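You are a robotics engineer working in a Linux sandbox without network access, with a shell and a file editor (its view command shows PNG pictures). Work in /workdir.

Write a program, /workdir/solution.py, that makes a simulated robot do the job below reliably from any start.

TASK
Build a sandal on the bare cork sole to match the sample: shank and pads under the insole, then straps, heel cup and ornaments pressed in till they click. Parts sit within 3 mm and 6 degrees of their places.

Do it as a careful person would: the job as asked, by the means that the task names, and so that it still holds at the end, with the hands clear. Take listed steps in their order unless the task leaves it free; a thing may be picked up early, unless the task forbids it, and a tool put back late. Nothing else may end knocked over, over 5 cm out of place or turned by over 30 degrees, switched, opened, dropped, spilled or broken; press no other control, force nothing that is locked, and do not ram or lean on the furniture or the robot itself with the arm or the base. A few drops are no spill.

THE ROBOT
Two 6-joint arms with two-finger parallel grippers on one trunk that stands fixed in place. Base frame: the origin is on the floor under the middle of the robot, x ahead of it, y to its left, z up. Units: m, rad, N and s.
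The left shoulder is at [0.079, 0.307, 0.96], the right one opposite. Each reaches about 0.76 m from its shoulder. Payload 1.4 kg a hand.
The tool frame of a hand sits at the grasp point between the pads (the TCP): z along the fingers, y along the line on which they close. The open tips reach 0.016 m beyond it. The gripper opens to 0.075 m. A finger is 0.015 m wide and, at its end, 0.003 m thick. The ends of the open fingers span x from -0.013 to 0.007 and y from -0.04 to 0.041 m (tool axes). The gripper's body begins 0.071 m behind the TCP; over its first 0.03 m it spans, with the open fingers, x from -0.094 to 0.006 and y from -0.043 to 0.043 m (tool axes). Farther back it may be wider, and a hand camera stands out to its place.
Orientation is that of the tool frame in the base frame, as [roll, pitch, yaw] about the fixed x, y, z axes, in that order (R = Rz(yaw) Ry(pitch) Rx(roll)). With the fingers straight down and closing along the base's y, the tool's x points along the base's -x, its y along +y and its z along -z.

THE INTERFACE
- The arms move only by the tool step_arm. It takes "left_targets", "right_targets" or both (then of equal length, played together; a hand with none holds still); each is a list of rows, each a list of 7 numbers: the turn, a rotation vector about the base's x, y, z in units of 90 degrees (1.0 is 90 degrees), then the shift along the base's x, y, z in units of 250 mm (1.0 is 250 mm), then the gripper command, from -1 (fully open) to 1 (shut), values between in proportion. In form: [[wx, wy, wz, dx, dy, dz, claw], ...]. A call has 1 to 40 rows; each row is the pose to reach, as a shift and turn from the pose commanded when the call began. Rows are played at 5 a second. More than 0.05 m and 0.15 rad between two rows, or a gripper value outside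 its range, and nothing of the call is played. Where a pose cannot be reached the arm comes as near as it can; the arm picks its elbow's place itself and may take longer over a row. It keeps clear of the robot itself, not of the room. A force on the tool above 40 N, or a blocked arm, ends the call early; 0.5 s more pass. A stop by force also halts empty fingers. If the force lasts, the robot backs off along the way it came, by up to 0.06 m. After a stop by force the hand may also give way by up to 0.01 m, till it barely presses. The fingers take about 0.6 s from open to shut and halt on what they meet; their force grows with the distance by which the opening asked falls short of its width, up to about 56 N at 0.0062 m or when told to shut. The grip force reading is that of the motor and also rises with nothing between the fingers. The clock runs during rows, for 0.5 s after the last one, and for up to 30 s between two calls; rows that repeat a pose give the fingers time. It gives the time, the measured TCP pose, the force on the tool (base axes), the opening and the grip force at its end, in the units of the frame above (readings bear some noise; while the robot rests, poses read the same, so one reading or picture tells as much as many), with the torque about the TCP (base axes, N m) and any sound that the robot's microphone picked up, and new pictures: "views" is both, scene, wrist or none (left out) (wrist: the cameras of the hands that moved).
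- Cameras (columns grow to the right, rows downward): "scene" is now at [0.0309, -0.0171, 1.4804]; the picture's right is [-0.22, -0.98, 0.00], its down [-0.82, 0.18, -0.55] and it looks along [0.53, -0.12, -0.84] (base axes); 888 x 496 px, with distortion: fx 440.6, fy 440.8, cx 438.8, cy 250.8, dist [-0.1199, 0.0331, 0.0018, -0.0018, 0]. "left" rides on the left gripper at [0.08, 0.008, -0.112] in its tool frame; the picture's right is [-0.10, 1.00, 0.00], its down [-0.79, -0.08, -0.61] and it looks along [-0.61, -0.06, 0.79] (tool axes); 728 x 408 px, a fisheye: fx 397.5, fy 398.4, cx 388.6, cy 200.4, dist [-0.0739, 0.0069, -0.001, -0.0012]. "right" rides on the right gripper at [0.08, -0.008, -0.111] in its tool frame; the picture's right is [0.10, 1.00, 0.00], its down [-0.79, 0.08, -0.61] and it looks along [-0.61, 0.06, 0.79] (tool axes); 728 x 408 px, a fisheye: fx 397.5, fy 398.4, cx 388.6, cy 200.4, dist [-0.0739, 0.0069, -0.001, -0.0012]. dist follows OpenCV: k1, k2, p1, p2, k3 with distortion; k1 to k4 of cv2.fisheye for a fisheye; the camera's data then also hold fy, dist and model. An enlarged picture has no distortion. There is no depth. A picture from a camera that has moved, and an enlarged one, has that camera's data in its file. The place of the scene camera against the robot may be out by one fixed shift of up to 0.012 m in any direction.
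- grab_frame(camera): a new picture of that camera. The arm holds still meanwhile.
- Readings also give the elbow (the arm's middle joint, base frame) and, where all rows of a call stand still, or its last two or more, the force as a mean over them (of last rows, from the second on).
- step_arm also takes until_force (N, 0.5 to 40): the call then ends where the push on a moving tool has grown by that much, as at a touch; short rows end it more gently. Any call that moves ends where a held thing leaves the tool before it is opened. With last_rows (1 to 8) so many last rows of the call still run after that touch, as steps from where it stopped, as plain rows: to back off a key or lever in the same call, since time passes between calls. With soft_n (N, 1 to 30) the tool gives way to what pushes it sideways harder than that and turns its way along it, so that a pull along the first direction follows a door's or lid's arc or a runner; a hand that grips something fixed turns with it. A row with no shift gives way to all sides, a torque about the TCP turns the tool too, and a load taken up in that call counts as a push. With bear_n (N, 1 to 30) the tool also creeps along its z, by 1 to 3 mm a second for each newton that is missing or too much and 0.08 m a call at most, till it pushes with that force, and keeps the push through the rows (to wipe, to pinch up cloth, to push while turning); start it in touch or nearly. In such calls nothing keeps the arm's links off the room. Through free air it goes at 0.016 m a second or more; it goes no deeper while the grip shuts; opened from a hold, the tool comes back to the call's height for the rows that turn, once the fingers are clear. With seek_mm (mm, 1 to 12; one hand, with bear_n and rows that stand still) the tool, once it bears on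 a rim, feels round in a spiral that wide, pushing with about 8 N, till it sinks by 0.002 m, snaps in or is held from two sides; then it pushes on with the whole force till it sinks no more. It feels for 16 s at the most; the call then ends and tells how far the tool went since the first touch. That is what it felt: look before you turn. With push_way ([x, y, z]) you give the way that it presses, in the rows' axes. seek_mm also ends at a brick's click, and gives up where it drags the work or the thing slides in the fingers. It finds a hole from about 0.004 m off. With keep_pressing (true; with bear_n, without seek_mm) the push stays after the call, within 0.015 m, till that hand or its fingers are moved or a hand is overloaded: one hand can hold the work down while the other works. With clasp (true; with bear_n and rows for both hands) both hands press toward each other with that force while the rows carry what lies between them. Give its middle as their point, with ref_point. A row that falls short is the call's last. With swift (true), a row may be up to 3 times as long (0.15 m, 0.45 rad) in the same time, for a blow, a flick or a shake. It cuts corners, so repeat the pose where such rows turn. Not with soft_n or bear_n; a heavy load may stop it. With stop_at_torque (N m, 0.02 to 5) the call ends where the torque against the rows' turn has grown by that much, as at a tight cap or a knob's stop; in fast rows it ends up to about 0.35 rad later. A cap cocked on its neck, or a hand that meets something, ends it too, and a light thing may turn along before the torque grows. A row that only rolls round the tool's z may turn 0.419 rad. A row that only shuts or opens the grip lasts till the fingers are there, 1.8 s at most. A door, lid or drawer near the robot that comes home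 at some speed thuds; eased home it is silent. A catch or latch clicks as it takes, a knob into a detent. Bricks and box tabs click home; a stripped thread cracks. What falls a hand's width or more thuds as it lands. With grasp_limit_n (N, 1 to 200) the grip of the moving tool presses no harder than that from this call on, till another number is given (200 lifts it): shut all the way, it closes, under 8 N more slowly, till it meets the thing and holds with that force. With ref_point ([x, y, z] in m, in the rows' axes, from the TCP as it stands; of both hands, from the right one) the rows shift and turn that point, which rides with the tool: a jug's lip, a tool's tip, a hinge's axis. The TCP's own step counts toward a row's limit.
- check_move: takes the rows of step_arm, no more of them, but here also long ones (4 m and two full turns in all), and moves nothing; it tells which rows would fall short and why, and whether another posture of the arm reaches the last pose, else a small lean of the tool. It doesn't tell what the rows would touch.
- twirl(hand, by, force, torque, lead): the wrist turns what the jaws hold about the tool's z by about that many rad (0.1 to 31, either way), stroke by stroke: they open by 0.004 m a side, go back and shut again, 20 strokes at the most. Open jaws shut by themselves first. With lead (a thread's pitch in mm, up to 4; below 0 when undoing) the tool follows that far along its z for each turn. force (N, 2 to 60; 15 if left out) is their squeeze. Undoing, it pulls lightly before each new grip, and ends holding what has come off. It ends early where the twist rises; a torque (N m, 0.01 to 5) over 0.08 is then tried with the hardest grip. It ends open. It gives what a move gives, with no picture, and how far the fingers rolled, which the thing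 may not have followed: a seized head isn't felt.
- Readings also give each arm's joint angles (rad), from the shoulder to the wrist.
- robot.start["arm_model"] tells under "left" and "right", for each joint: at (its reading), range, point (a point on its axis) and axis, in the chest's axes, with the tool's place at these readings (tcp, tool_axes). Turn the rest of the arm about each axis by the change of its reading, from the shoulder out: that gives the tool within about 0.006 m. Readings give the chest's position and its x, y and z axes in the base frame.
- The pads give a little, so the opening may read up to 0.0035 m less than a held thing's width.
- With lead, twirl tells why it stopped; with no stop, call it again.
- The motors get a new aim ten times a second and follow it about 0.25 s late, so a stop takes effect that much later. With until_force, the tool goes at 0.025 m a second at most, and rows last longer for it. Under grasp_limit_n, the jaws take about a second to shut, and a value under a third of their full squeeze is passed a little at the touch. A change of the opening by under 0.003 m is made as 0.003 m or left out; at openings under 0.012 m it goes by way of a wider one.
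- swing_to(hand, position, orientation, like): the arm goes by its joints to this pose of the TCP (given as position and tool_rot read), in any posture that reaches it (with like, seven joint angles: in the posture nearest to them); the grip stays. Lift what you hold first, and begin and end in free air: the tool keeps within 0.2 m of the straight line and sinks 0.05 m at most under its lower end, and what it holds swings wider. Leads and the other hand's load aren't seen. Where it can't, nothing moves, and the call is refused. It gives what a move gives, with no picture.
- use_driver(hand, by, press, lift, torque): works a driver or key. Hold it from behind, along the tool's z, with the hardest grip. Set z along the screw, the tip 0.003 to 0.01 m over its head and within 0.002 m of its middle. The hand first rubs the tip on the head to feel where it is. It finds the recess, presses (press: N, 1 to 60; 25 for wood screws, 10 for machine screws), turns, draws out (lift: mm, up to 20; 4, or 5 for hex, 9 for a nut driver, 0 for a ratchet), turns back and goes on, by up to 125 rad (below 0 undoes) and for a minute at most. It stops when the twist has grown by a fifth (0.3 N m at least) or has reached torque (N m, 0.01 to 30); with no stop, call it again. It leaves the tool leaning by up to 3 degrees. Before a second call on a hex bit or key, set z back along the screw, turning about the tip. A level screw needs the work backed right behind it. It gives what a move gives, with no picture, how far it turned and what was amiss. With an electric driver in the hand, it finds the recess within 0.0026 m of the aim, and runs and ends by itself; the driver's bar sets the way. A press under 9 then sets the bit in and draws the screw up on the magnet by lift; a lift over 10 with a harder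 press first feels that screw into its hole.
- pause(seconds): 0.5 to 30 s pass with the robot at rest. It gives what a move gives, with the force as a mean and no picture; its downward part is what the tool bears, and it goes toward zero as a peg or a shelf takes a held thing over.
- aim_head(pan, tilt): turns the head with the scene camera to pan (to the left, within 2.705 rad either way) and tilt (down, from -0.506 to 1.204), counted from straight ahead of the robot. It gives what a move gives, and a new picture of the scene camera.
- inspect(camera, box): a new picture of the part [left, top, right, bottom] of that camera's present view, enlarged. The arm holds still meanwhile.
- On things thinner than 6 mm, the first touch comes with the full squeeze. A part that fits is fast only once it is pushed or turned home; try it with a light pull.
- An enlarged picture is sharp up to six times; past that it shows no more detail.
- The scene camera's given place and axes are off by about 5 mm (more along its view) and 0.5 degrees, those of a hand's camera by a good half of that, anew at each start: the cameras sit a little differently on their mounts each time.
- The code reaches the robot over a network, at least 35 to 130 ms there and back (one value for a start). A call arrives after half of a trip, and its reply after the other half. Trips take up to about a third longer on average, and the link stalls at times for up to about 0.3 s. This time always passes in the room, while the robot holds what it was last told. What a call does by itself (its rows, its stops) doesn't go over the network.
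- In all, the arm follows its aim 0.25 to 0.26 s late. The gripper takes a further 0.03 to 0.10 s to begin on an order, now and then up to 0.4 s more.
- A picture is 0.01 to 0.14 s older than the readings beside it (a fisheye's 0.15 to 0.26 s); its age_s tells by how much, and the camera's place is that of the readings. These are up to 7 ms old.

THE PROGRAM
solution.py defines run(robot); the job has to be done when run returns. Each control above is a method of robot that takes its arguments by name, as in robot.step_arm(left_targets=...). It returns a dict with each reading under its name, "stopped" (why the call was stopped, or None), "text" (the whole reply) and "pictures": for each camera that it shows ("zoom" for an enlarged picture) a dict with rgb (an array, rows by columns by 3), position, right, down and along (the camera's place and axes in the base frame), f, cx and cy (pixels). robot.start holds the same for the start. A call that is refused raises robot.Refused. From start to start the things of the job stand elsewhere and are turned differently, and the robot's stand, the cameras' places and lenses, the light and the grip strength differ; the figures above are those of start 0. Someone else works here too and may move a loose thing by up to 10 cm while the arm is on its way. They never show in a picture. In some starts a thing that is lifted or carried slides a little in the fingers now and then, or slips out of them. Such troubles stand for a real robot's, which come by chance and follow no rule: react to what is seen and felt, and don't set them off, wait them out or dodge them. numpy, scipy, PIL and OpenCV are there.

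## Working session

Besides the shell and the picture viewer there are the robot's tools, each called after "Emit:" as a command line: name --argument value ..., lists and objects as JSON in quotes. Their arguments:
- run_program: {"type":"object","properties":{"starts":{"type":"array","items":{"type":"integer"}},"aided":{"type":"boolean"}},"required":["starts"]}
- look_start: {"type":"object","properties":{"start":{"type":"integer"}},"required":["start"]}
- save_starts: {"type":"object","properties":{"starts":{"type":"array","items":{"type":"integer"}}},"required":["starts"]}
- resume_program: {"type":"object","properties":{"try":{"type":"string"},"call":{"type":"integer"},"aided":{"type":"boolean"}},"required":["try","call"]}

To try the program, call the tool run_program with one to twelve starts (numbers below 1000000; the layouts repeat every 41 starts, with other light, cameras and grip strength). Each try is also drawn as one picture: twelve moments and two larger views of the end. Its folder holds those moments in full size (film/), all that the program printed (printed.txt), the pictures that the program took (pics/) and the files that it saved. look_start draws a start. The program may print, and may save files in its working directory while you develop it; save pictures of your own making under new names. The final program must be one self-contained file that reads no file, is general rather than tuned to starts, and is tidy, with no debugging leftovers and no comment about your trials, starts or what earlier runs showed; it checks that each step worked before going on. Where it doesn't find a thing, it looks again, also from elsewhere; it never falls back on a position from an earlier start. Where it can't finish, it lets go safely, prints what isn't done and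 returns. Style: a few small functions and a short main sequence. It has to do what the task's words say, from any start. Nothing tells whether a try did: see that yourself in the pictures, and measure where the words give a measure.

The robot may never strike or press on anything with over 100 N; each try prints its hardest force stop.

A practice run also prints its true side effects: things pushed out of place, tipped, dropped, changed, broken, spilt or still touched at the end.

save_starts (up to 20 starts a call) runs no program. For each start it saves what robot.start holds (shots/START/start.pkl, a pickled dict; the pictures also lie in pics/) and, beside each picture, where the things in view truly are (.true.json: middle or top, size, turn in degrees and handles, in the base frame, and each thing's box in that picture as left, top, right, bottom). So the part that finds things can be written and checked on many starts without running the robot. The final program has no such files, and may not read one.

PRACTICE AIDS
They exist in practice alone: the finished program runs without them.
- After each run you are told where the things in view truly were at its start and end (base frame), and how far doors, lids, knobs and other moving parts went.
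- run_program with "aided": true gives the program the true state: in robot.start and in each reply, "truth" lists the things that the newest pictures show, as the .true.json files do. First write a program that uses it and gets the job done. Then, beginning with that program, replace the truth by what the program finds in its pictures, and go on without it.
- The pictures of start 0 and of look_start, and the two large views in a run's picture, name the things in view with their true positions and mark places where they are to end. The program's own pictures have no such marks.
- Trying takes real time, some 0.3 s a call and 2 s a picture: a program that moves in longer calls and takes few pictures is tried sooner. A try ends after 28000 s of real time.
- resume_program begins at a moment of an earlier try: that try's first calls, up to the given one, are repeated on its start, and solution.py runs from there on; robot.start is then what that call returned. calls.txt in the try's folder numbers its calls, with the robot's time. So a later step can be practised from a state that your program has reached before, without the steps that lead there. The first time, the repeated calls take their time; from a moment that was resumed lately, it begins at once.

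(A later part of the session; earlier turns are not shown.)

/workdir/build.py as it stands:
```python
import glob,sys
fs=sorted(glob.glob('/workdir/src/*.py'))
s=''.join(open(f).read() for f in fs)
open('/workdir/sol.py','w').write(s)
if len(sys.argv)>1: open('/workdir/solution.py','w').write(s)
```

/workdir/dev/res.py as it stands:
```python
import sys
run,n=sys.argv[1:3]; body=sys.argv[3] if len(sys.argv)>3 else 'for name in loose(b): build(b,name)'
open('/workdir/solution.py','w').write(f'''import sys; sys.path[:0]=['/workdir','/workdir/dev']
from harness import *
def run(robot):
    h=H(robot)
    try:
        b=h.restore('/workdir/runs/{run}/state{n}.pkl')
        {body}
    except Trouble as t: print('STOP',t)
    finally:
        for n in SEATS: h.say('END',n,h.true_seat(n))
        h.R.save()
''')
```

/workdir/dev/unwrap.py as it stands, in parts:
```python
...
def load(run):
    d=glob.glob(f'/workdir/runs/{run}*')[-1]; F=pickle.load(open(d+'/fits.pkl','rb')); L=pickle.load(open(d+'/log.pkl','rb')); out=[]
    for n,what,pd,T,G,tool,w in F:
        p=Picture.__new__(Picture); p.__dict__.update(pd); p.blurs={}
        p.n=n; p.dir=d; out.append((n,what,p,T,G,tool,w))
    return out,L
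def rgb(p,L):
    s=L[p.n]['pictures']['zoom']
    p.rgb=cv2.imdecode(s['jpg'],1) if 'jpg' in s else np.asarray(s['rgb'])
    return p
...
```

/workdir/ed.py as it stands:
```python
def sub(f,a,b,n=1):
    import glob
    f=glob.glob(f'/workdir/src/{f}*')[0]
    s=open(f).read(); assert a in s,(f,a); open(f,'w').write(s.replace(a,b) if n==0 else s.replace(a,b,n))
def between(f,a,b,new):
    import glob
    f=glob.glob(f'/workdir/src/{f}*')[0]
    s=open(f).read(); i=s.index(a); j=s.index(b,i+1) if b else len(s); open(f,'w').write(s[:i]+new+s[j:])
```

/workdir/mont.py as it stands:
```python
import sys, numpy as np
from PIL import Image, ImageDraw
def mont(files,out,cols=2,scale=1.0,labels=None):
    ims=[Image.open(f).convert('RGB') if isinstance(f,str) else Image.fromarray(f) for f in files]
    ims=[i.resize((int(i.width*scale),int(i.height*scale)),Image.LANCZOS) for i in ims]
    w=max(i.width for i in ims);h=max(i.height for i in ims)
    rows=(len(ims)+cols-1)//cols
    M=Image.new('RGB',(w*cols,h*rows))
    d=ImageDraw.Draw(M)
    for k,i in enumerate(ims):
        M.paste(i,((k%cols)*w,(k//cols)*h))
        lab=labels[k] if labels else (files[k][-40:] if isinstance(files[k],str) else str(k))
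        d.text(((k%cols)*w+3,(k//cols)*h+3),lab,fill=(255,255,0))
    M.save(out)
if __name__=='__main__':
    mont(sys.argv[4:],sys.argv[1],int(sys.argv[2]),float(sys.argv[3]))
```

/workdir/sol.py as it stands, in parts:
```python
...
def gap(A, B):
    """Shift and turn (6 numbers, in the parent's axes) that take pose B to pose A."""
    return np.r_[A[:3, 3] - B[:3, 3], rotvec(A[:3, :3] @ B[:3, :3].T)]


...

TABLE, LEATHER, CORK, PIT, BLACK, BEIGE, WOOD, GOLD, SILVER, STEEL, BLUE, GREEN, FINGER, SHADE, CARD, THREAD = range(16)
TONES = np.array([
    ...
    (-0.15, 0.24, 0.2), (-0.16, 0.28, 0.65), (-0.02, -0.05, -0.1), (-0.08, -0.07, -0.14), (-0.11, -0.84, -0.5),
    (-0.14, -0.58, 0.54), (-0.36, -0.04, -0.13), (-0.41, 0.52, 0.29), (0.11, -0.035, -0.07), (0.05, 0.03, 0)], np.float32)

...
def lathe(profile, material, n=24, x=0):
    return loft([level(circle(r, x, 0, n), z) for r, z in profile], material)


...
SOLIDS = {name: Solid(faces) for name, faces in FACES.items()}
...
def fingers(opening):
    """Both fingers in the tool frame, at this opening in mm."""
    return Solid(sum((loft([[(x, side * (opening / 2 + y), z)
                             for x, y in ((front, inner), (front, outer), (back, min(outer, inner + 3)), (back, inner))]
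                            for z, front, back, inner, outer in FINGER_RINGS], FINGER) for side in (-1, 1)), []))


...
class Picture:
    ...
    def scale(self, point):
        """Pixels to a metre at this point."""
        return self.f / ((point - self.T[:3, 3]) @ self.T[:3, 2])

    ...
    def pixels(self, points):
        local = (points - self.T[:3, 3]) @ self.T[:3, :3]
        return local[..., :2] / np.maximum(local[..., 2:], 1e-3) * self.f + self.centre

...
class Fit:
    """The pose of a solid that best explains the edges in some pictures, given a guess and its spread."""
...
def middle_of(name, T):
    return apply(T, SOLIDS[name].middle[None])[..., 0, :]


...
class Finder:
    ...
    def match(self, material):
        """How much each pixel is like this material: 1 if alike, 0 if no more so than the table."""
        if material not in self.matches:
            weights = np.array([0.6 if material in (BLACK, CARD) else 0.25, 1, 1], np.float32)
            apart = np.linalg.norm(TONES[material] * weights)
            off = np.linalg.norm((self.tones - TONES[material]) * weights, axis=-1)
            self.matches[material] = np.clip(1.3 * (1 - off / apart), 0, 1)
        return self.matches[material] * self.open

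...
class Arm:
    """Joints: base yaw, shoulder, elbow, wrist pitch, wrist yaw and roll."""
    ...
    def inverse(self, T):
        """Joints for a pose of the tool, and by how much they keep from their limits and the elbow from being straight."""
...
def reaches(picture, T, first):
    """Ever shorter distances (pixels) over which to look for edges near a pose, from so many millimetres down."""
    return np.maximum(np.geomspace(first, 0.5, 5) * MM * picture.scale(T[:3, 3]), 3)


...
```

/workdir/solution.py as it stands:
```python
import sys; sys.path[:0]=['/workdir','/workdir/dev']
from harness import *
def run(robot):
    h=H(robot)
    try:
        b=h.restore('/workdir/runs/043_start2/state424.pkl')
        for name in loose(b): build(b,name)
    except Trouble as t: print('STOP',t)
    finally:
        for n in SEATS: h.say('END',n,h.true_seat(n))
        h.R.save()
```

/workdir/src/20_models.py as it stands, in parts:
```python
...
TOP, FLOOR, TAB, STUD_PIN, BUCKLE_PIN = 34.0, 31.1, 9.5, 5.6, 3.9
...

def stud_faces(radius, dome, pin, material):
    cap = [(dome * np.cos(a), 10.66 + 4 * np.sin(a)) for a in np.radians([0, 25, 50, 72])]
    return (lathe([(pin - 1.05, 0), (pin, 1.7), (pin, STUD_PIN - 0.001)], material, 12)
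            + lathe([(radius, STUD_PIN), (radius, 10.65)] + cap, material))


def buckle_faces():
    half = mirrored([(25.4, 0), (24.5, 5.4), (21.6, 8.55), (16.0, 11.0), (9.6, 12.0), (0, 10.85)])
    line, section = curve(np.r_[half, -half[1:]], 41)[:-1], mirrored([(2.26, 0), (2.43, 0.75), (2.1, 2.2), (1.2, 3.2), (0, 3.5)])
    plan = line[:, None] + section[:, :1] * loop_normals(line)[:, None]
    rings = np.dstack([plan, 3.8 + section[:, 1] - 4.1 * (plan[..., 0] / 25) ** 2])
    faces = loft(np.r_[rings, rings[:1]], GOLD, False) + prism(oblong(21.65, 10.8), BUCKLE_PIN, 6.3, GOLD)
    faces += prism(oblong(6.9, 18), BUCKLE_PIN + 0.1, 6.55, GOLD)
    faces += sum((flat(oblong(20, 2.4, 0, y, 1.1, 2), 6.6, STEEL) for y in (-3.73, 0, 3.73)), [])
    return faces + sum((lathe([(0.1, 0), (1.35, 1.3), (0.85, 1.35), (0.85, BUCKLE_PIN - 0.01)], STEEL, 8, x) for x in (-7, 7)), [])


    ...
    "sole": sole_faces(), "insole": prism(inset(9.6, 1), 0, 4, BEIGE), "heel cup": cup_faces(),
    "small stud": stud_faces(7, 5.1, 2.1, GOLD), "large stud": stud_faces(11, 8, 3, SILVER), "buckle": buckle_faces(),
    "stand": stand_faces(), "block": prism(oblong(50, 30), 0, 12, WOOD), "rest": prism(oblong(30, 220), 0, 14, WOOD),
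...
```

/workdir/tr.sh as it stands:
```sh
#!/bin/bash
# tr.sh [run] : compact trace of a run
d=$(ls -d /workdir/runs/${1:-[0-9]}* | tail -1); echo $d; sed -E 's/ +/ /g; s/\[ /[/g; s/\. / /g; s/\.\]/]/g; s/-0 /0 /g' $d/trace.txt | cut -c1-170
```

```bash
cd /workdir; ls runs/044_start2 | head -60; ./tr.sh 044 | tail -30 | cut -c1-150
```

```text
calls.txt
f0004_heel_cup.jpg
f0006_heel_cup.jpg
f0011_hold_heel_cup.jpg
f0014_hold_heel_cup.jpg
f0022_heel_cup.jpg
f0024_heel_cup.jpg
f0028_hold_heel_cup.jpg
f0030_hold_heel_cup.jpg
f0030_sole.jpg
f0032_hold_heel_cup.jpg
f0032_sole.jpg
f0034_hold_heel_cup.jpg
f0034_sole.jpg
f0037_sole.jpg
f0049_small_stud.jpg
f0051_small_stud.jpg
f0055_hold_small_stud.jpg
f0057_carrier.jpg
f0057_hold_small_stud.jpg
f0057_sole.jpg
f0060_carrier.jpg
f0060_hold_small_stud.jpg
f0060_sole.jpg
f0062_carrier.jpg
f0062_hold_small_stud.jpg
f0062_sole.jpg
f0064_carrier.jpg
f0064_hold_small_stud.jpg
f0064_sole.jpg
f0066_carrier.jpg
f0066_hold_small_stud.jpg
f0066_sole.jpg
f0068_carrier.jpg
f0068_hold_small_stud.jpg
f0068_sole.jpg
f0070_carrier.jpg
f0070_hold_small_stud.jpg
f0070_sole.jpg
f0072_carrier.jpg
f0072_hold_small_stud.jpg
f0072_sole.jpg
f0075_carrier.jpg
f0075_sole.jpg
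f0085_buckle.jpg
f0085_sign.jpg
f0085_stand.jpg
f0087_buckle.jpg
f0091_hold_buckle.jpg
f0093_carrier.jpg
f0093_hold_buckle.jpg
f0093_sole.jpg
f0096_carrier.jpg
f0096_hold_buckle.jpg
f0096_sole.jpg
f0098_carrier.jpg
f0098_hold_buckle.jpg
f0098_sole.jpg
f0100_carrier.jpg
f0100_hold_buckle.jpg
[103] carrier r q 0.89 n 276 [-0.1 -0.1 0.5 -0.1 0 0 ]
[103] down [-0.7 -0.4 -2.8 -0.2 0.8 0 ] TRUE [-0.6 -0.9 -1.8] yaw 0.0 tilt 1
[105] pressed 12 [-1.4 -0.3 -0.5 0 0.5 0.1] [1.1, 1.5, 12.5] 0 TRUE [-0.6 -0.9 2.1] yaw 0.0 tilt 1
[106] pressed 19 [-2.1 -0.9 -2.1 0 0.6 0 ] [0.3, 0.4, 18.0] 0 TRUE [-0.6 -0.9 1.1] yaw 0.0 tilt 1
[107] pressed 24 [-4.3 -1.7 -5 -0.2 1.2 0.1] [-0.1, -0.3, 22.6] 1 TRUE [-0.6 0.1 1.1] yaw 0.0 tilt 0
[111] BUILT buckle TRUE [0.4 0.1 2.1] yaw 0.0 tilt 0
[111] CHECKPOINT buckle t 990.6 wall 199
[113] large stud r q 0.51 n 376 [-1.5 -0.8 -1.8 0 0.2 0.8]
[113] TROUBLE the large stud is not where it was
[126] large stud r q 0.51 n 374 [-1.2 0.2 -1.8 -0.1 0.1 0 ]
[126] TROUBLE the large stud is not where it was
[139] large stud r q 0.52 n 373 [-1.1 -0.8 -2 0 0.1 -0.3]
[139] TROUBLE the large stud is not where it was
[152] large stud r q 0.51 n 374 [-1.5 -0.2 -2 0 0.1 -1 ]
[152] TROUBLE the large stud is not where it was
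[165] large stud r q 0.52 n 375 [-1.5 -0.1 -1.8 0.1 0.2 0 ]
[165] TROUBLE the large stud is not where it was
[178] large stud r q 0.54 n 376 [-1.3 0 -2 0 0.2 -0.1]
[178] TROUBLE the large stud is not where it was
[178] END shank TRUE [-1.2 -0.1 -0.1] yaw 0.0 tilt 0
[178] END heel pad TRUE [-0.8 -1.4 -0.6] yaw 68.0 tilt 0
[178] END forefoot pad TRUE [0.2 0.1 -0.6] yaw 0.0 tilt 0
[178] END insole TRUE [0 0 -0.1] yaw 1.0 tilt 0
[178] END toe strap TRUE [0 0.1 -0.2] yaw 1.0 tilt 0
[178] END wide strap TRUE [-0.6 0.1 -0.1] yaw 0.0 tilt 0
[178] END instep strap TRUE [-0.8 0 -0.2] yaw 0.0 tilt 0
[178] END heel cup TRUE [-1.3 -0.2 -0.1] yaw 0.0 tilt 0
[178] END small stud TRUE [0 0.1 1.4] yaw 42.0 tilt 0
[178] END buckle TRUE [0.4 0.1 2.1] yaw 0.0 tilt 0
[178] END large stud TRUE [-165.8 -316 -94.6] yaw -23.0 tilt 0
```

```bash
cd /workdir; python3 - <<'E'
import sys; sys.path[:0]=['/workdir','/workdir/dev']
import pickle,cv2,numpy as np
from unwrap import load,rgb
L=load('044_start2')
print(type(L),len(L)); print(L[113].keys())
E
cat dev/unwrap.py; python3 - <<'E'
import cv2,numpy as np
im=cv2.imread('/workdir/runs/044_start2/f0113_large_stud.jpg'); print(im.shape)
g=(im[...,1]>240)&(im[...,0]<40); ys,xs=np.nonzero(g); cx,cy=int(xs.mean()),int(ys.mean()); print(cx,cy)
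c=im[cy-60:cy+60,cx-60:cx+60]; cv2.imwrite('/workdir/v/m.png',np.hstack([cv2.resize(im,(720,720)),cv2.resize(c,(720,720),interpolation=cv2.INTER_CUBIC)]))
E
```

```text
<class 'tuple'> 2
import sys,pickle,glob; sys.path[:0]=['/workdir','/workdir/dev']
from sol import *
from PIL import Image
def load(run):
    d=glob.glob(f'/workdir/runs/{run}*')[-1]; F=pickle.load(open(d+'/fits.pkl','rb')); L=pickle.load(open(d+'/log.pkl','rb')); out=[]
    for n,what,pd,T,G,tool,w in F:
        p=Picture.__new__(Picture); p.__dict__.update(pd); p.blurs={}
        p.n=n; p.dir=d; out.append((n,what,p,T,G,tool,w))
    return out,L
def rgb(p,L):
    s=L[p.n]['pictures']['zoom']
    p.rgb=cv2.imdecode(s['jpg'],1) if 'jpg' in s else np.asarray(s['rgb'])
    return p
if __name__=='__main__':
    F,L=load('037'); print(L[21]['pictures']['zoom'].keys())
    ims=[]
    for n,what,p,T,G,tool,w in F:
        if n in (3,5,11,19,21,25,127,129,133,140,155,157,161) and 'strap' in what:
            name=what.replace('hold ',''); rgb(p,L)
            line=curve(mirrored(ARCHES[name]),2000); nn=normals_of(line); out=line+1.48*nn
            s=np.r_[0,np.cumsum(np.linalg.norm(np.diff(line,axis=0),axis=1))]; s-=s[-1]/2
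            S=np.arange(-80,80,0.1); x=np.interp(S,s,out[:,0]); z=np.interp(S,s,out[:,1]); W=SLOTS[name][3]/2+4; Y=np.arange(-W,W,0.1)
            P=np.stack(np.broadcast_arrays(x[None],Y[:,None],z[None]),-1)*MM
            im=sample(p.rgb,p.pixels(apply(T,P.reshape(-1,3))).reshape(P.shape[:2]+(2,)))
            nx=np.interp(S,s,nn[:,0]); nz=np.interp(S,s,nn[:,1]); eye=(inv(T)@p.T)[:3,3]/MM
            im[:,((eye[0]-x)*nx+(eye[2]-z)*nz)<0]//=4
            for k in range(0,1600,100): im[:6,k]=(0,255,0)
            cv2.putText(im,str(n),(3,30),0,1,(255,255,0)); ims.append(im[:70] if 0 else np.r_[im[:60],im[-60:]])
    cv2.imwrite('/workdir/v/m.png',np.concatenate(ims)[...,::-1])
(728, 728, 3)
393 236Traceback (most recent call last):
  File "<stdin>", line 5, in <module>
IndexError: tuple index out of range
```

View /workdir/v/m.png

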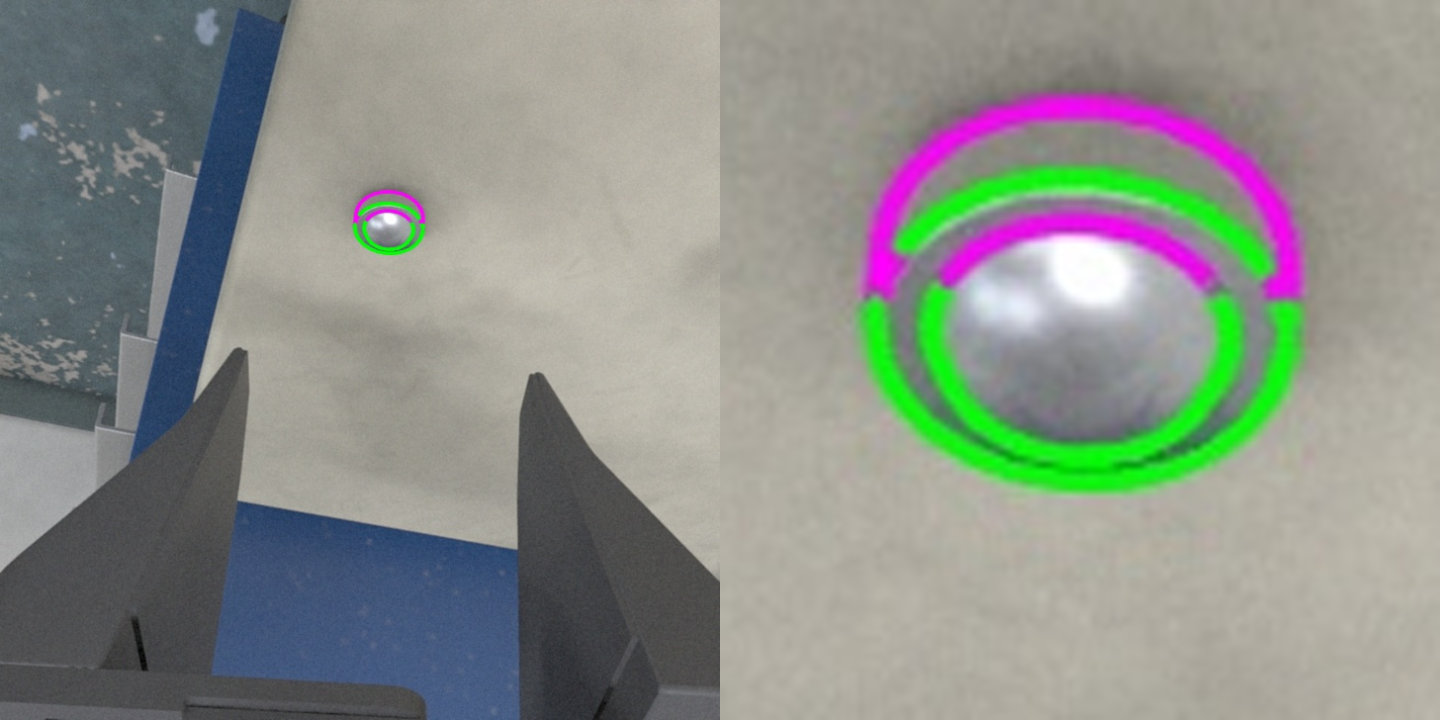

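```bash
cd /workdir; python3 - <<'E'
import sys; sys.path[:0]=['/workdir','/workdir/dev']
from unwrap import *
import glob
np.set_printoptions(precision=2,suppress=True)
ims=[]
for run in sorted(glob.glob('runs/0[2-4]*')):
    try: F,L=load(run.split('/')[1])
    except Exception as e: continue
    c=0
    for n,what,p,T,G,tool,w in F:
        if 'large stud' in what and c<2:
            try: rgb(p,L)
            except Exception: continue
            x,y=p.pixels(middle_of('large stud',T)).astype(int); r=int(0.02*p.scale(T[:3,3]))
            if min(x,y)<r or max(x,y)>728-r: continue
            ims.append(cv2.resize(p.rgb[y-r:y+r,x-r:x+r],(300,300),interpolation=cv2.INTER_CUBIC)); print(run,n,what,r); c+=1
ims+= [ims[0]*0]*(-len(ims)%5)
cv2.imwrite('v/m.png',np.vstack([np.hstack(ims[i:i+5]) for i in range(0,len(ims),5)])[...,::-1])
E
```

```text
runs/033_start1 34 large stud 14
runs/041_start1 60 large stud 38
runs/041_start1 115 large stud 43
runs/042_start1 119 large stud 61
runs/042_start1 121 large stud 225
runs/044_start2 113 large stud 61
runs/044_start2 126 large stud 60
```

View /workdir/v/m.png

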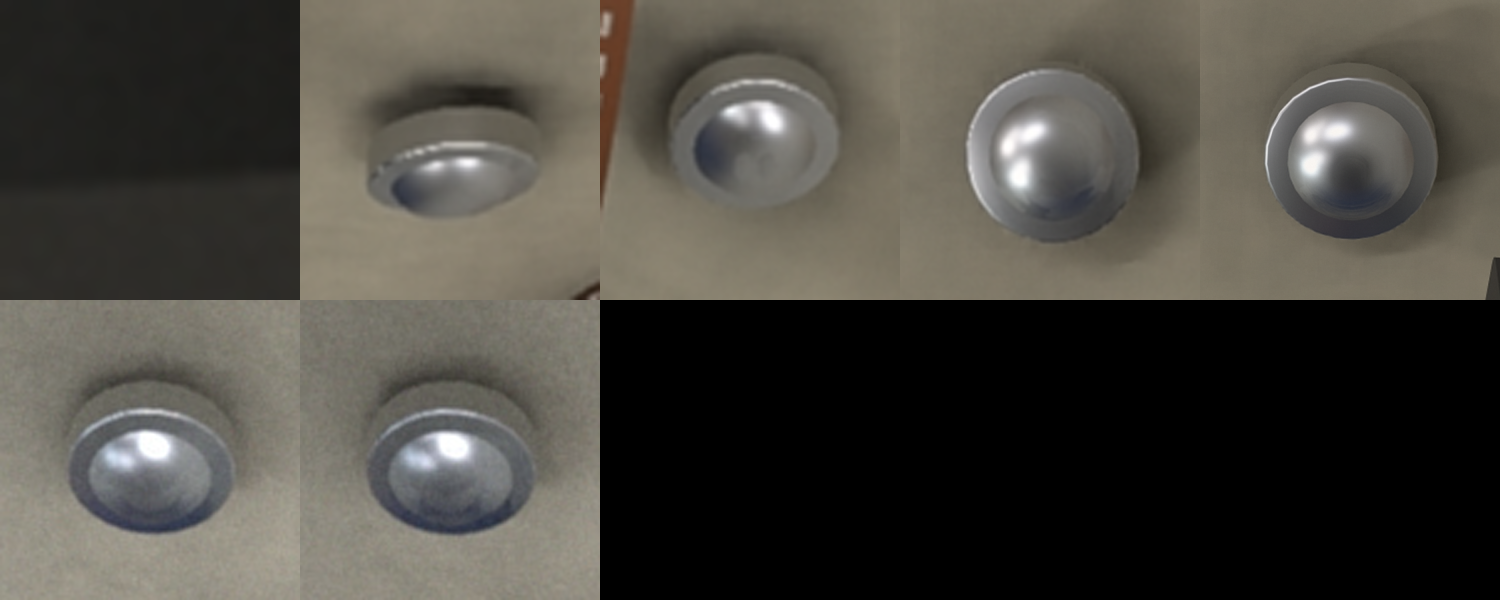

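```bash
cd /workdir; cat ed.py; python3 - <<'E'
from ed import *
sub('10','TABLE, LEATHER, CORK, PIT, BLACK, BEIGE, WOOD, GOLD, SILVER, STEEL, BLUE, GREEN, FINGER, SHADE, CARD, THREAD = range(16)',
 '(TABLE, LEATHER, CORK, PIT, BLACK, BEIGE, WOOD, GOLD, SILVER, STEEL, BLUE, GREEN, FINGER, SHADE, CARD, THREAD,\n MIRROR) = range(17)')
sub('10','(0.05, 0.03, 0)], np.float32)','(0.05, 0.03, 0),\n    (-0.03, 0, 0)], np.float32)')
between('20','def stud_faces','def buckle_faces','''def stud_faces(radius, dome, pin, material, wall):
    cap = [(dome * np.cos(a), 10.66 + 4 * np.sin(a)) for a in np.radians([0, 25, 50, 72])]
    body = lathe([(radius, STUD_PIN), (radius, 10.65)] + cap, material)
    return ([(wall, loops) for _, loops in body[:24]] + body[24:]
            + lathe([(pin - 1.05, 0), (pin, 1.7), (pin, STUD_PIN - 0.001)], material, 12))


''')
sub('20','stud_faces(7, 5.1, 2.1, GOLD)','stud_faces(7, 5.1, 2.1, GOLD, GOLD)')
sub('20','stud_faces(11, 8, 3, SILVER)','stud_faces(11, 8, 3, SILVER, MIRROR)')
sub('40','self.matches[material] = np.clip(1.3 * (1 - off / apart), 0, 1)','self.matches[material] = np.clip(1.3 * (1 - off / apart), 0, 1) * (material != MIRROR)')
E
grep -n "def stud_faces" -A12 src/20_models.py; python3 build.py; head -3 runs/044_start2/calls.txt; tail -2 runs/044_start2/calls.txt; cat dev/tf.py | head -50
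```

```text
def sub(f,a,b,n=1):
    import glob
    f=glob.glob(f'/workdir/src/{f}*')[0]
    s=open(f).read(); assert a in s,(f,a); open(f,'w').write(s.replace(a,b) if n==0 else s.replace(a,b,n))
def between(f,a,b,new):
    import glob
    f=glob.glob(f'/workdir/src/{f}*')[0]
    s=open(f).read(); i=s.index(a); j=s.index(b,i+1) if b else len(s); open(f,'w').write(s[:i]+new+s[j:])
108:def stud_faces(radius, dome, pin, material, wall):
109-    cap = [(dome * np.cos(a), 10.66 + 4 * np.sin(a)) for a in np.radians([0, 25, 50, 72])]
110-    body = lathe([(radius, STUD_PIN), (radius, 10.65)] + cap, material)
111-    return ([(wall, loops) for _, loops in body[:24]] + body[24:]
112-            + lathe([(pin - 1.05, 0), (pin, 1.7), (pin, STUD_PIN - 0.001)], material, 12))
113-
114-
115-def buckle_faces():
116-    half = mirrored([(25.4, 0), (24.5, 5.4), (21.6, 8.55), (16.0, 11.0), (9.6, 12.0), (0, 10.85)])
117-    line, section = curve(np.r_[half, -half[1:]], 41)[:-1], mirrored([(2.26, 0), (2.43, 0.75), (2.1, 2.2), (1.2, 3.2), (0, 3.5)])
118-    plan = line[:, None] + section[:, :1] * loop_normals(line)[:, None]
119-    rings = np.dstack([plan, 3.8 + section[:, 1] - 4.1 * (plan[..., 0] / 25) ** 2])
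120-    faces = loft(np.r_[rings, rings[:1]], GOLD, False) + prism(oblong(21.65, 10.8), BUCKLE_PIN, 6.3, GOLD)
1 0.8 s swing_to
2 1.6 s swing_to
3 6.2 s step_arm
601 1056.4 s step_arm
602 1056.5 s inspect
from ba import *
import time
TRUE={'sole':'cork sole','shank':'shoe shank','insole':'leather insole','small stud':'small dome stud','large stud':'large dome stud','buckle':'sandal buckle','stand':'ornament stand','block':'shank block','sample':'finished sandal'}
def truth_of(L):
    d={}
    for e in L:
        for t in e.get('truth',[]): d[t['name']]=t
    return d
if __name__=='__main__':
  ims=[]
  for r in sys.argv[1:]:
    d,T,tr=pickle.load(open(f'/workdir/v/top_{r}.pkl','rb')); v=Picture(d,T)
    t=time.time(); tab=find_table(v); F=Finder(v,tab); im=v.rgb.copy(); sc={}
    f0=F.find
    def find(n,*a):
        x=f0(n,*a); sc[n]=x[0]; return x
    F.find=find
    P=F.search(SOLIDS,{}); out=[]; off=middle_of('sole',P['sole'])-tr['cork sole']['centre'] if 'sole' in P else 0
    for n in sum(SEARCH_ORDER,()):
        k=[x for kk,x in tr.items() if kk.startswith(TRUE.get(n,n)) or (n=='sign' and 'sign' in kk)]
        e=np.linalg.norm((middle_of(n,P[n])-k[0]['centre']-off)[:2])*1e3 if k and n in P else -1
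        out.append(f"{n[:8]} {sc[n]:.2f}/{e:.0f}{'' if n in P and e<8 else ' !!'}")
        if n in P:
            for x in Outline(v,SOLIDS[n],P[n],(),400).pixels: cv2.circle(im,tuple(x.astype(int)),1,(0,255,0),-1)
    print(r,tab.ravel(),round(time.time()-t),'s',' | '.join(out))
    a=v.pixels(np.c_[tab,[.74,.74]]).astype(int); cv2.rectangle(im,tuple(a[0]),tuple(a[1]),(255,0,0),2)
    ims.append(im[100:1300])
  mont(ims,'/workdir/v/m.png',2,0.33)
```

```bash
cd /workdir; ls v/top_*; python3 - <<'E'
import sys; sys.path[:0]=['/workdir','/workdir/dev']
from unwrap import *
np.set_printoptions(precision=1,suppress=True)
for run in ('041','042','044'):
    F,L=load(run)
    for n,what,p,T,G,tool,w in F:
        if 'large stud' in what:
            rgb(p,L); others=[(fingers(round(w,1)),tool)]
            sp=[0.01,0.01,0.002,.012,.012,.1]
            f=Fit([(p,others)],SOLIDS['large stud'],T,sp,reaches(p,T,3.5))
            print(run,n,what,f'{f.quality:.2f}',f.seen,gap(f.T,T)[:3]*1e3)
E
python3 dev/res.py 044_start2 111; cd dev; timeout 500 python3 tf.py 0 1 2 3 4 5 6 8 9 2>&1 | sed 's/.*| large/large/'
```

```text
v/top_0.pkl
v/top_1.pkl
v/top_2.pkl
v/top_3.pkl
v/top_4.pkl
v/top_5.pkl
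v/top_6.pkl
v/top_7.pkl
v/top_8.pkl
v/top_9.pkl
041 60 large stud 0.80 350 [-0.4 -0.  -0.3]
041 115 large stud 0.28 380 [-0.2  0.  -0.1]
041 163 large stud 0.95 380 [-0.3  0.2  0.2]
042 119 large stud 0.94 417 [0.1 0.1 0.2]
042 121 large stud 0.97 405 [0.  0.2 0.2]
042 126 hold large stud 0.89 338 [0.  0.2 0.2]
042 152 hold large stud 0.91 341 [0.  0.6 0.8]
044 113 large stud 0.96 377 [ 0.2 -0.7 -0.7]
044 126 large stud 0.96 377 [ 0.2 -0.7 -0.7]
044 139 large stud 0.95 374 [ 0.2 -0.7 -0.7]
044 152 large stud 0.96 373 [ 0.2 -0.6 -0.7]
044 165 large stud 0.96 378 [ 0.2 -0.4 -0.4]
044 178 large stud 0.96 373 [ 0.2 -0.7 -0.7]
large st 0.95/1 | small st 0.88/0
large st 0.98/3 | small st 0.96/2
large st 0.94/4 | small st 0.89/7
large st 0.96/2 | small st 0.67/6
large st 0.96/5 | small st 0.75/4
large st 0.97/4 | small st 0.71/3
large st 0.95/1 | small st 0.71/1
large st 0.96/3 | small st 0.95/3
large st 0.98/3 | small st 0.79/2
```

Emit:
resume_program --try "044_start2" --call 535 --aided true

```text
start 2: the program ran to its end; ended at 1091 s after 84 calls; force stops 0; side effects: none; picture: runs/045_start2/film.png
truly, at the start (base frame, m): cork sole middle [0.478, -0.024, 0.757], turned 179.0 degrees; shoe shank middle [0.438, 0.174, 0.755], turned -159.0 degrees; heel pad middle [0.45, 0.319, 0.744], turned 146.0 degrees; forefoot pad middle [0.529, 0.254, 0.744], turned 40.0 degrees; leather insole middle [0.325, 0.26, 0.756], turned -180.0 degrees; heel cup middle [0.606, -0.389, 0.763], turned -66.0 degrees; toe strap middle [0.359, -0.134, 0.749], turned -34.0 degrees; wide strap middle [0.354, 0.066, 0.757], turned -39.0 degrees; instep strap middle [0.413, -0.44, 0.753], turned 21.0 degrees; small dome stud middle [0.468, -0.43, 0.747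], turned -154.0 degrees; sandal buckle middle [0.52, -0.277, 0.762], turned 153.0 degrees; large dome stud middle [0.315, -0.318, 0.747], turned -25.0 degrees; shank block middle [0.438, 0.174, 0.746], turned -69.0 degrees; insole rest middle [0.325, 0.262, 0.747], turned -90.0 degrees; ornament stand middle [0.486, -0.26, 0.749], turned -117.0 degrees; finished sandal middle [0.617, -0.002, 0.795], turned 179.0 degrees
truly, at the end (base frame, m): cork sole middle [0.478, -0.025, 0.757], turned 178.0 degrees; leather insole middle [0.477, -0.024, 0.773], turned 178.0 degrees; heel cup middle [0.481, 0.07, 0.803], turned 178.0 degrees; toe strap middle [0.473, -0.098, 0.782], turned -1.0 degrees; wide strap middle [0.478, -0.055, 0.791], turned -2.0 degrees; instep strap middle [0.48, -0.003, 0.802], turned 178.0 degrees; small dome stud middle [0.473, -0.098, 0.803], turned -143.0 degrees; sandal buckle middle [0.478, -0.055, 0.819], turned 178.0 degrees; large dome stud middle [0.307, -0.25, 0.747], turned -21.0 degrees; ornament stand middle [0.486, -0.26, 0.749], turned -117.0 degrees; sample sign middle [0.64, -0.205, 0.765], turned -90.0 degrees; insole rest middle [0.325, 0.262, 0.747], turned -90.0 degrees; finished sandal middle [0.617, -0.002, 0.795], turned 179.0 degrees
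large stud: the large stud is not where it was
large stud: the large stud is not where it was
large stud: the large stud is not where it was
large stud: the large stud is not where it was
large stud: the large stud is not where it was
large stud: the large stud is not where it was
STOP the large stud could not be fitted
```

```bash
cd /workdir; ./tr.sh 045 | grep -v END| cut -c1-150 | head -30; ls runs/045_start2 | head -20; python3 mont.py v/m.png 3 0.6 $(ls runs/045_start2/f*.jpg | head -3)
```

```text
/workdir/runs/045_start2
[2] large stud r q 0.96 n 378 [-1.3 -0.2 -2.1 0 0 0 ]
[4] large stud r q 0.95 n 371 [-0.4 -1.2 -0.5 -1 0.2 -0.6]
[6] large stud r q 0.93 n 367 [-1 -0.5 0.5 -0.5 0.1 -0.5]
[8] large stud r q 0.87 n 369 [-0.3 -0.4 0.5 -0.2 0.2 -0.8]
[10] large stud r q 0.00 n 351 [2.8 7.1 -0.5 -0.1 0 0.1]
[10] TROUBLE the large stud is not where it was
[24] large stud r q 0.39 n 373 [-1.3 -5.5 -0.3 0 0 -0.1]
[24] TROUBLE the large stud is not where it was
[39] large stud r q 0.37 n 366 [-2.2 -6.1 0.1 0.1 -0.1 -0.9]
[39] TROUBLE the large stud is not where it was
[54] large stud r q 0.44 n 371 [-1.4 -6.2 -0.4 -0.1 -0.1 -0.2]
[54] TROUBLE the large stud is not where it was
[69] large stud r q 0.46 n 371 [-1.3 -5.2 -0.6 -0.1 0 0.1]
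[69] TROUBLE the large stud is not where it was
[84] large stud r q 0.42 n 371 [-1.5 -5.7 -0.3 0 0 0.2]
[84] TROUBLE the large stud is not where it was
calls.txt
f0002_large_stud.jpg
f0004_large_stud.jpg
f0006_large_stud.jpg
f0008_large_stud.jpg
f0010_large_stud.jpg
f0024_large_stud.jpg
f0039_large_stud.jpg
f0054_large_stud.jpg
f0069_large_stud.jpg
f0084_large_stud.jpg
film
film.png
fits.pkl
log.pkl
pics
printed.txt
solution.py
trace.txt
```

View /workdir/v/m.png

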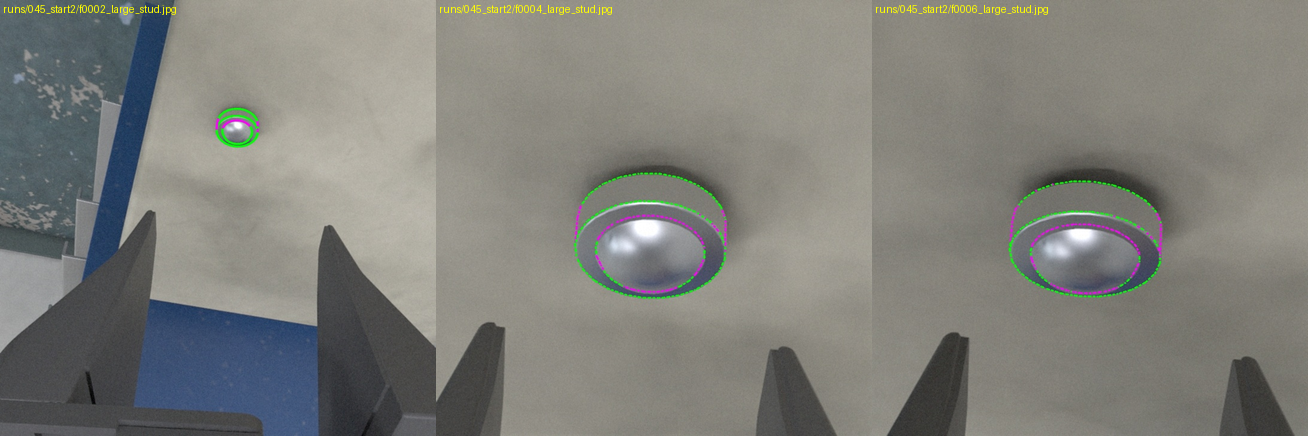

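```bash
cd /workdir; python3 mont.py v/m.png 3 0.7 runs/045_start2/f00{08,10,24}*.jpg; python3 - <<'E'
import sys; sys.path[:0]=['/workdir','/workdir/dev']
from unwrap import *
np.set_printoptions(precision=3,suppress=True)
F,L=load('045')
for n,what,p,T,G,tool,w in F[:7]:
    print(n,T[:3,3],tool[:3,3],tool[:3,2],tool[:3,1],Arm('right').inverse(tool)[0],round(w))
E
```

```text
2 [ 0.314 -0.318  0.738] [ 0.303 -0.276  0.849] [ 0.125 -0.405 -0.906] [0.959 0.283 0.006] [ 0.224  0.006  2.352  0.748 -0.437  1.502] 60
4 [ 0.314 -0.319  0.737] [ 0.311 -0.298  0.794] [ 0.005 -0.421 -0.907] [ 1.     0.025 -0.006] [ 0.126  0.233  2.373  0.589 -0.432  1.682] 32
6 [ 0.313 -0.32   0.738] [ 0.315 -0.295  0.792] [ 0.003 -0.519 -0.855] [ 1.     0.011 -0.003] [ 0.209  0.291  2.332  0.641 -0.533  1.802] 32
8 [ 0.312 -0.32   0.738] [ 0.313 -0.29   0.792] [-0.003 -0.59  -0.807] [ 1.     0.001 -0.005] [ 0.277  0.337  2.297  0.71  -0.602  1.908] 32
10 [ 0.315 -0.313  0.738] [ 0.313 -0.289  0.789] [-0.015 -0.665 -0.747] [ 1.    -0.015 -0.007] [ 0.335  0.409  2.249  0.786 -0.672  2.025] 32
24 [ 0.306 -0.254  0.74 ] [ 0.294 -0.3    0.842] [ 0.11  0.48 -0.87] [-0.971  0.24   0.01 ] [-0.188 -0.004  2.412  0.712  0.514 -1.508] 60
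39 [ 0.305 -0.254  0.74 ] [ 0.294 -0.301  0.844] [ 0.118  0.481 -0.869] [-0.97   0.244  0.004] [-0.195 -0.012  2.412  0.716  0.518 -1.511] 60
```

View /workdir/v/m.png

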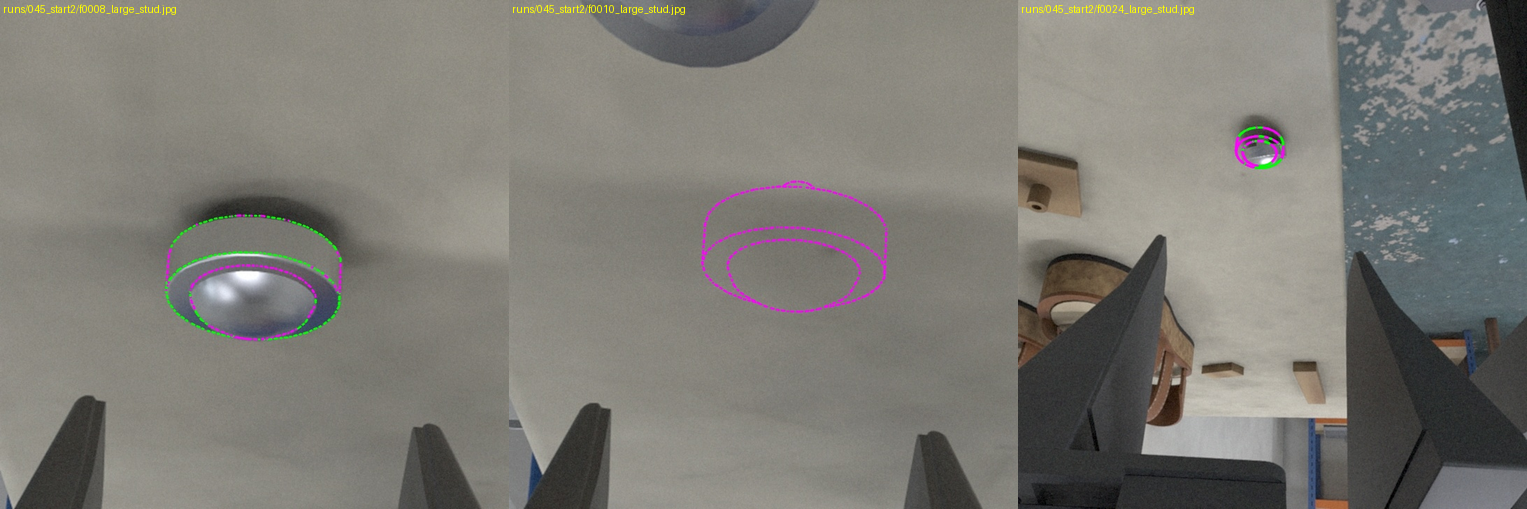

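```bash
cd /workdir; cat > dev/crops.py <<'E'
import sys; sys.path[:0]=['/workdir','/workdir/dev']
from unwrap import *
def crops(items,size=300,cols=5,rad=None):
    ims=[]
    for p,name,T,label in items:
        x,y=p.pixels(middle_of(name,T)); r=(rad or 1.5*SOLIDS[name].radius)*p.scale(middle_of(name,T)); k=size/2/r
        im=cv2.warpAffine(p.rgb,np.array([[k,0,size/2-k*x],[0,k,size/2-k*y]]),(size,size),flags=cv2.INTER_CUBIC)
        cv2.putText(im,label,(3,14),0,0.45,(255,255,0)); ims.append(im)
    ims+= [ims[0]*0]*(-len(ims)%cols)
    cv2.imwrite('/workdir/v/m.png',np.vstack([np.hstack(ims[i:i+cols]) for i in range(0,len(ims),cols)])[...,::-1])
if __name__=='__main__':
    items=[]
    for a in sys.argv[2:]:
        run,ns=a.split(':'); F,L=load(run); ns=[int(x) for x in ns.split(',')]
        for n,what,p,T,G,tool,w in F:
            if n in ns and sys.argv[1] in what: items.append((rgb(p,L),sys.argv[1],T,f'{run}:{n} {what}'))
    crops(items)
E
python3 dev/crops.py 'large stud' 045:24,39,2 042:126,152
```

```text
(no output)
```

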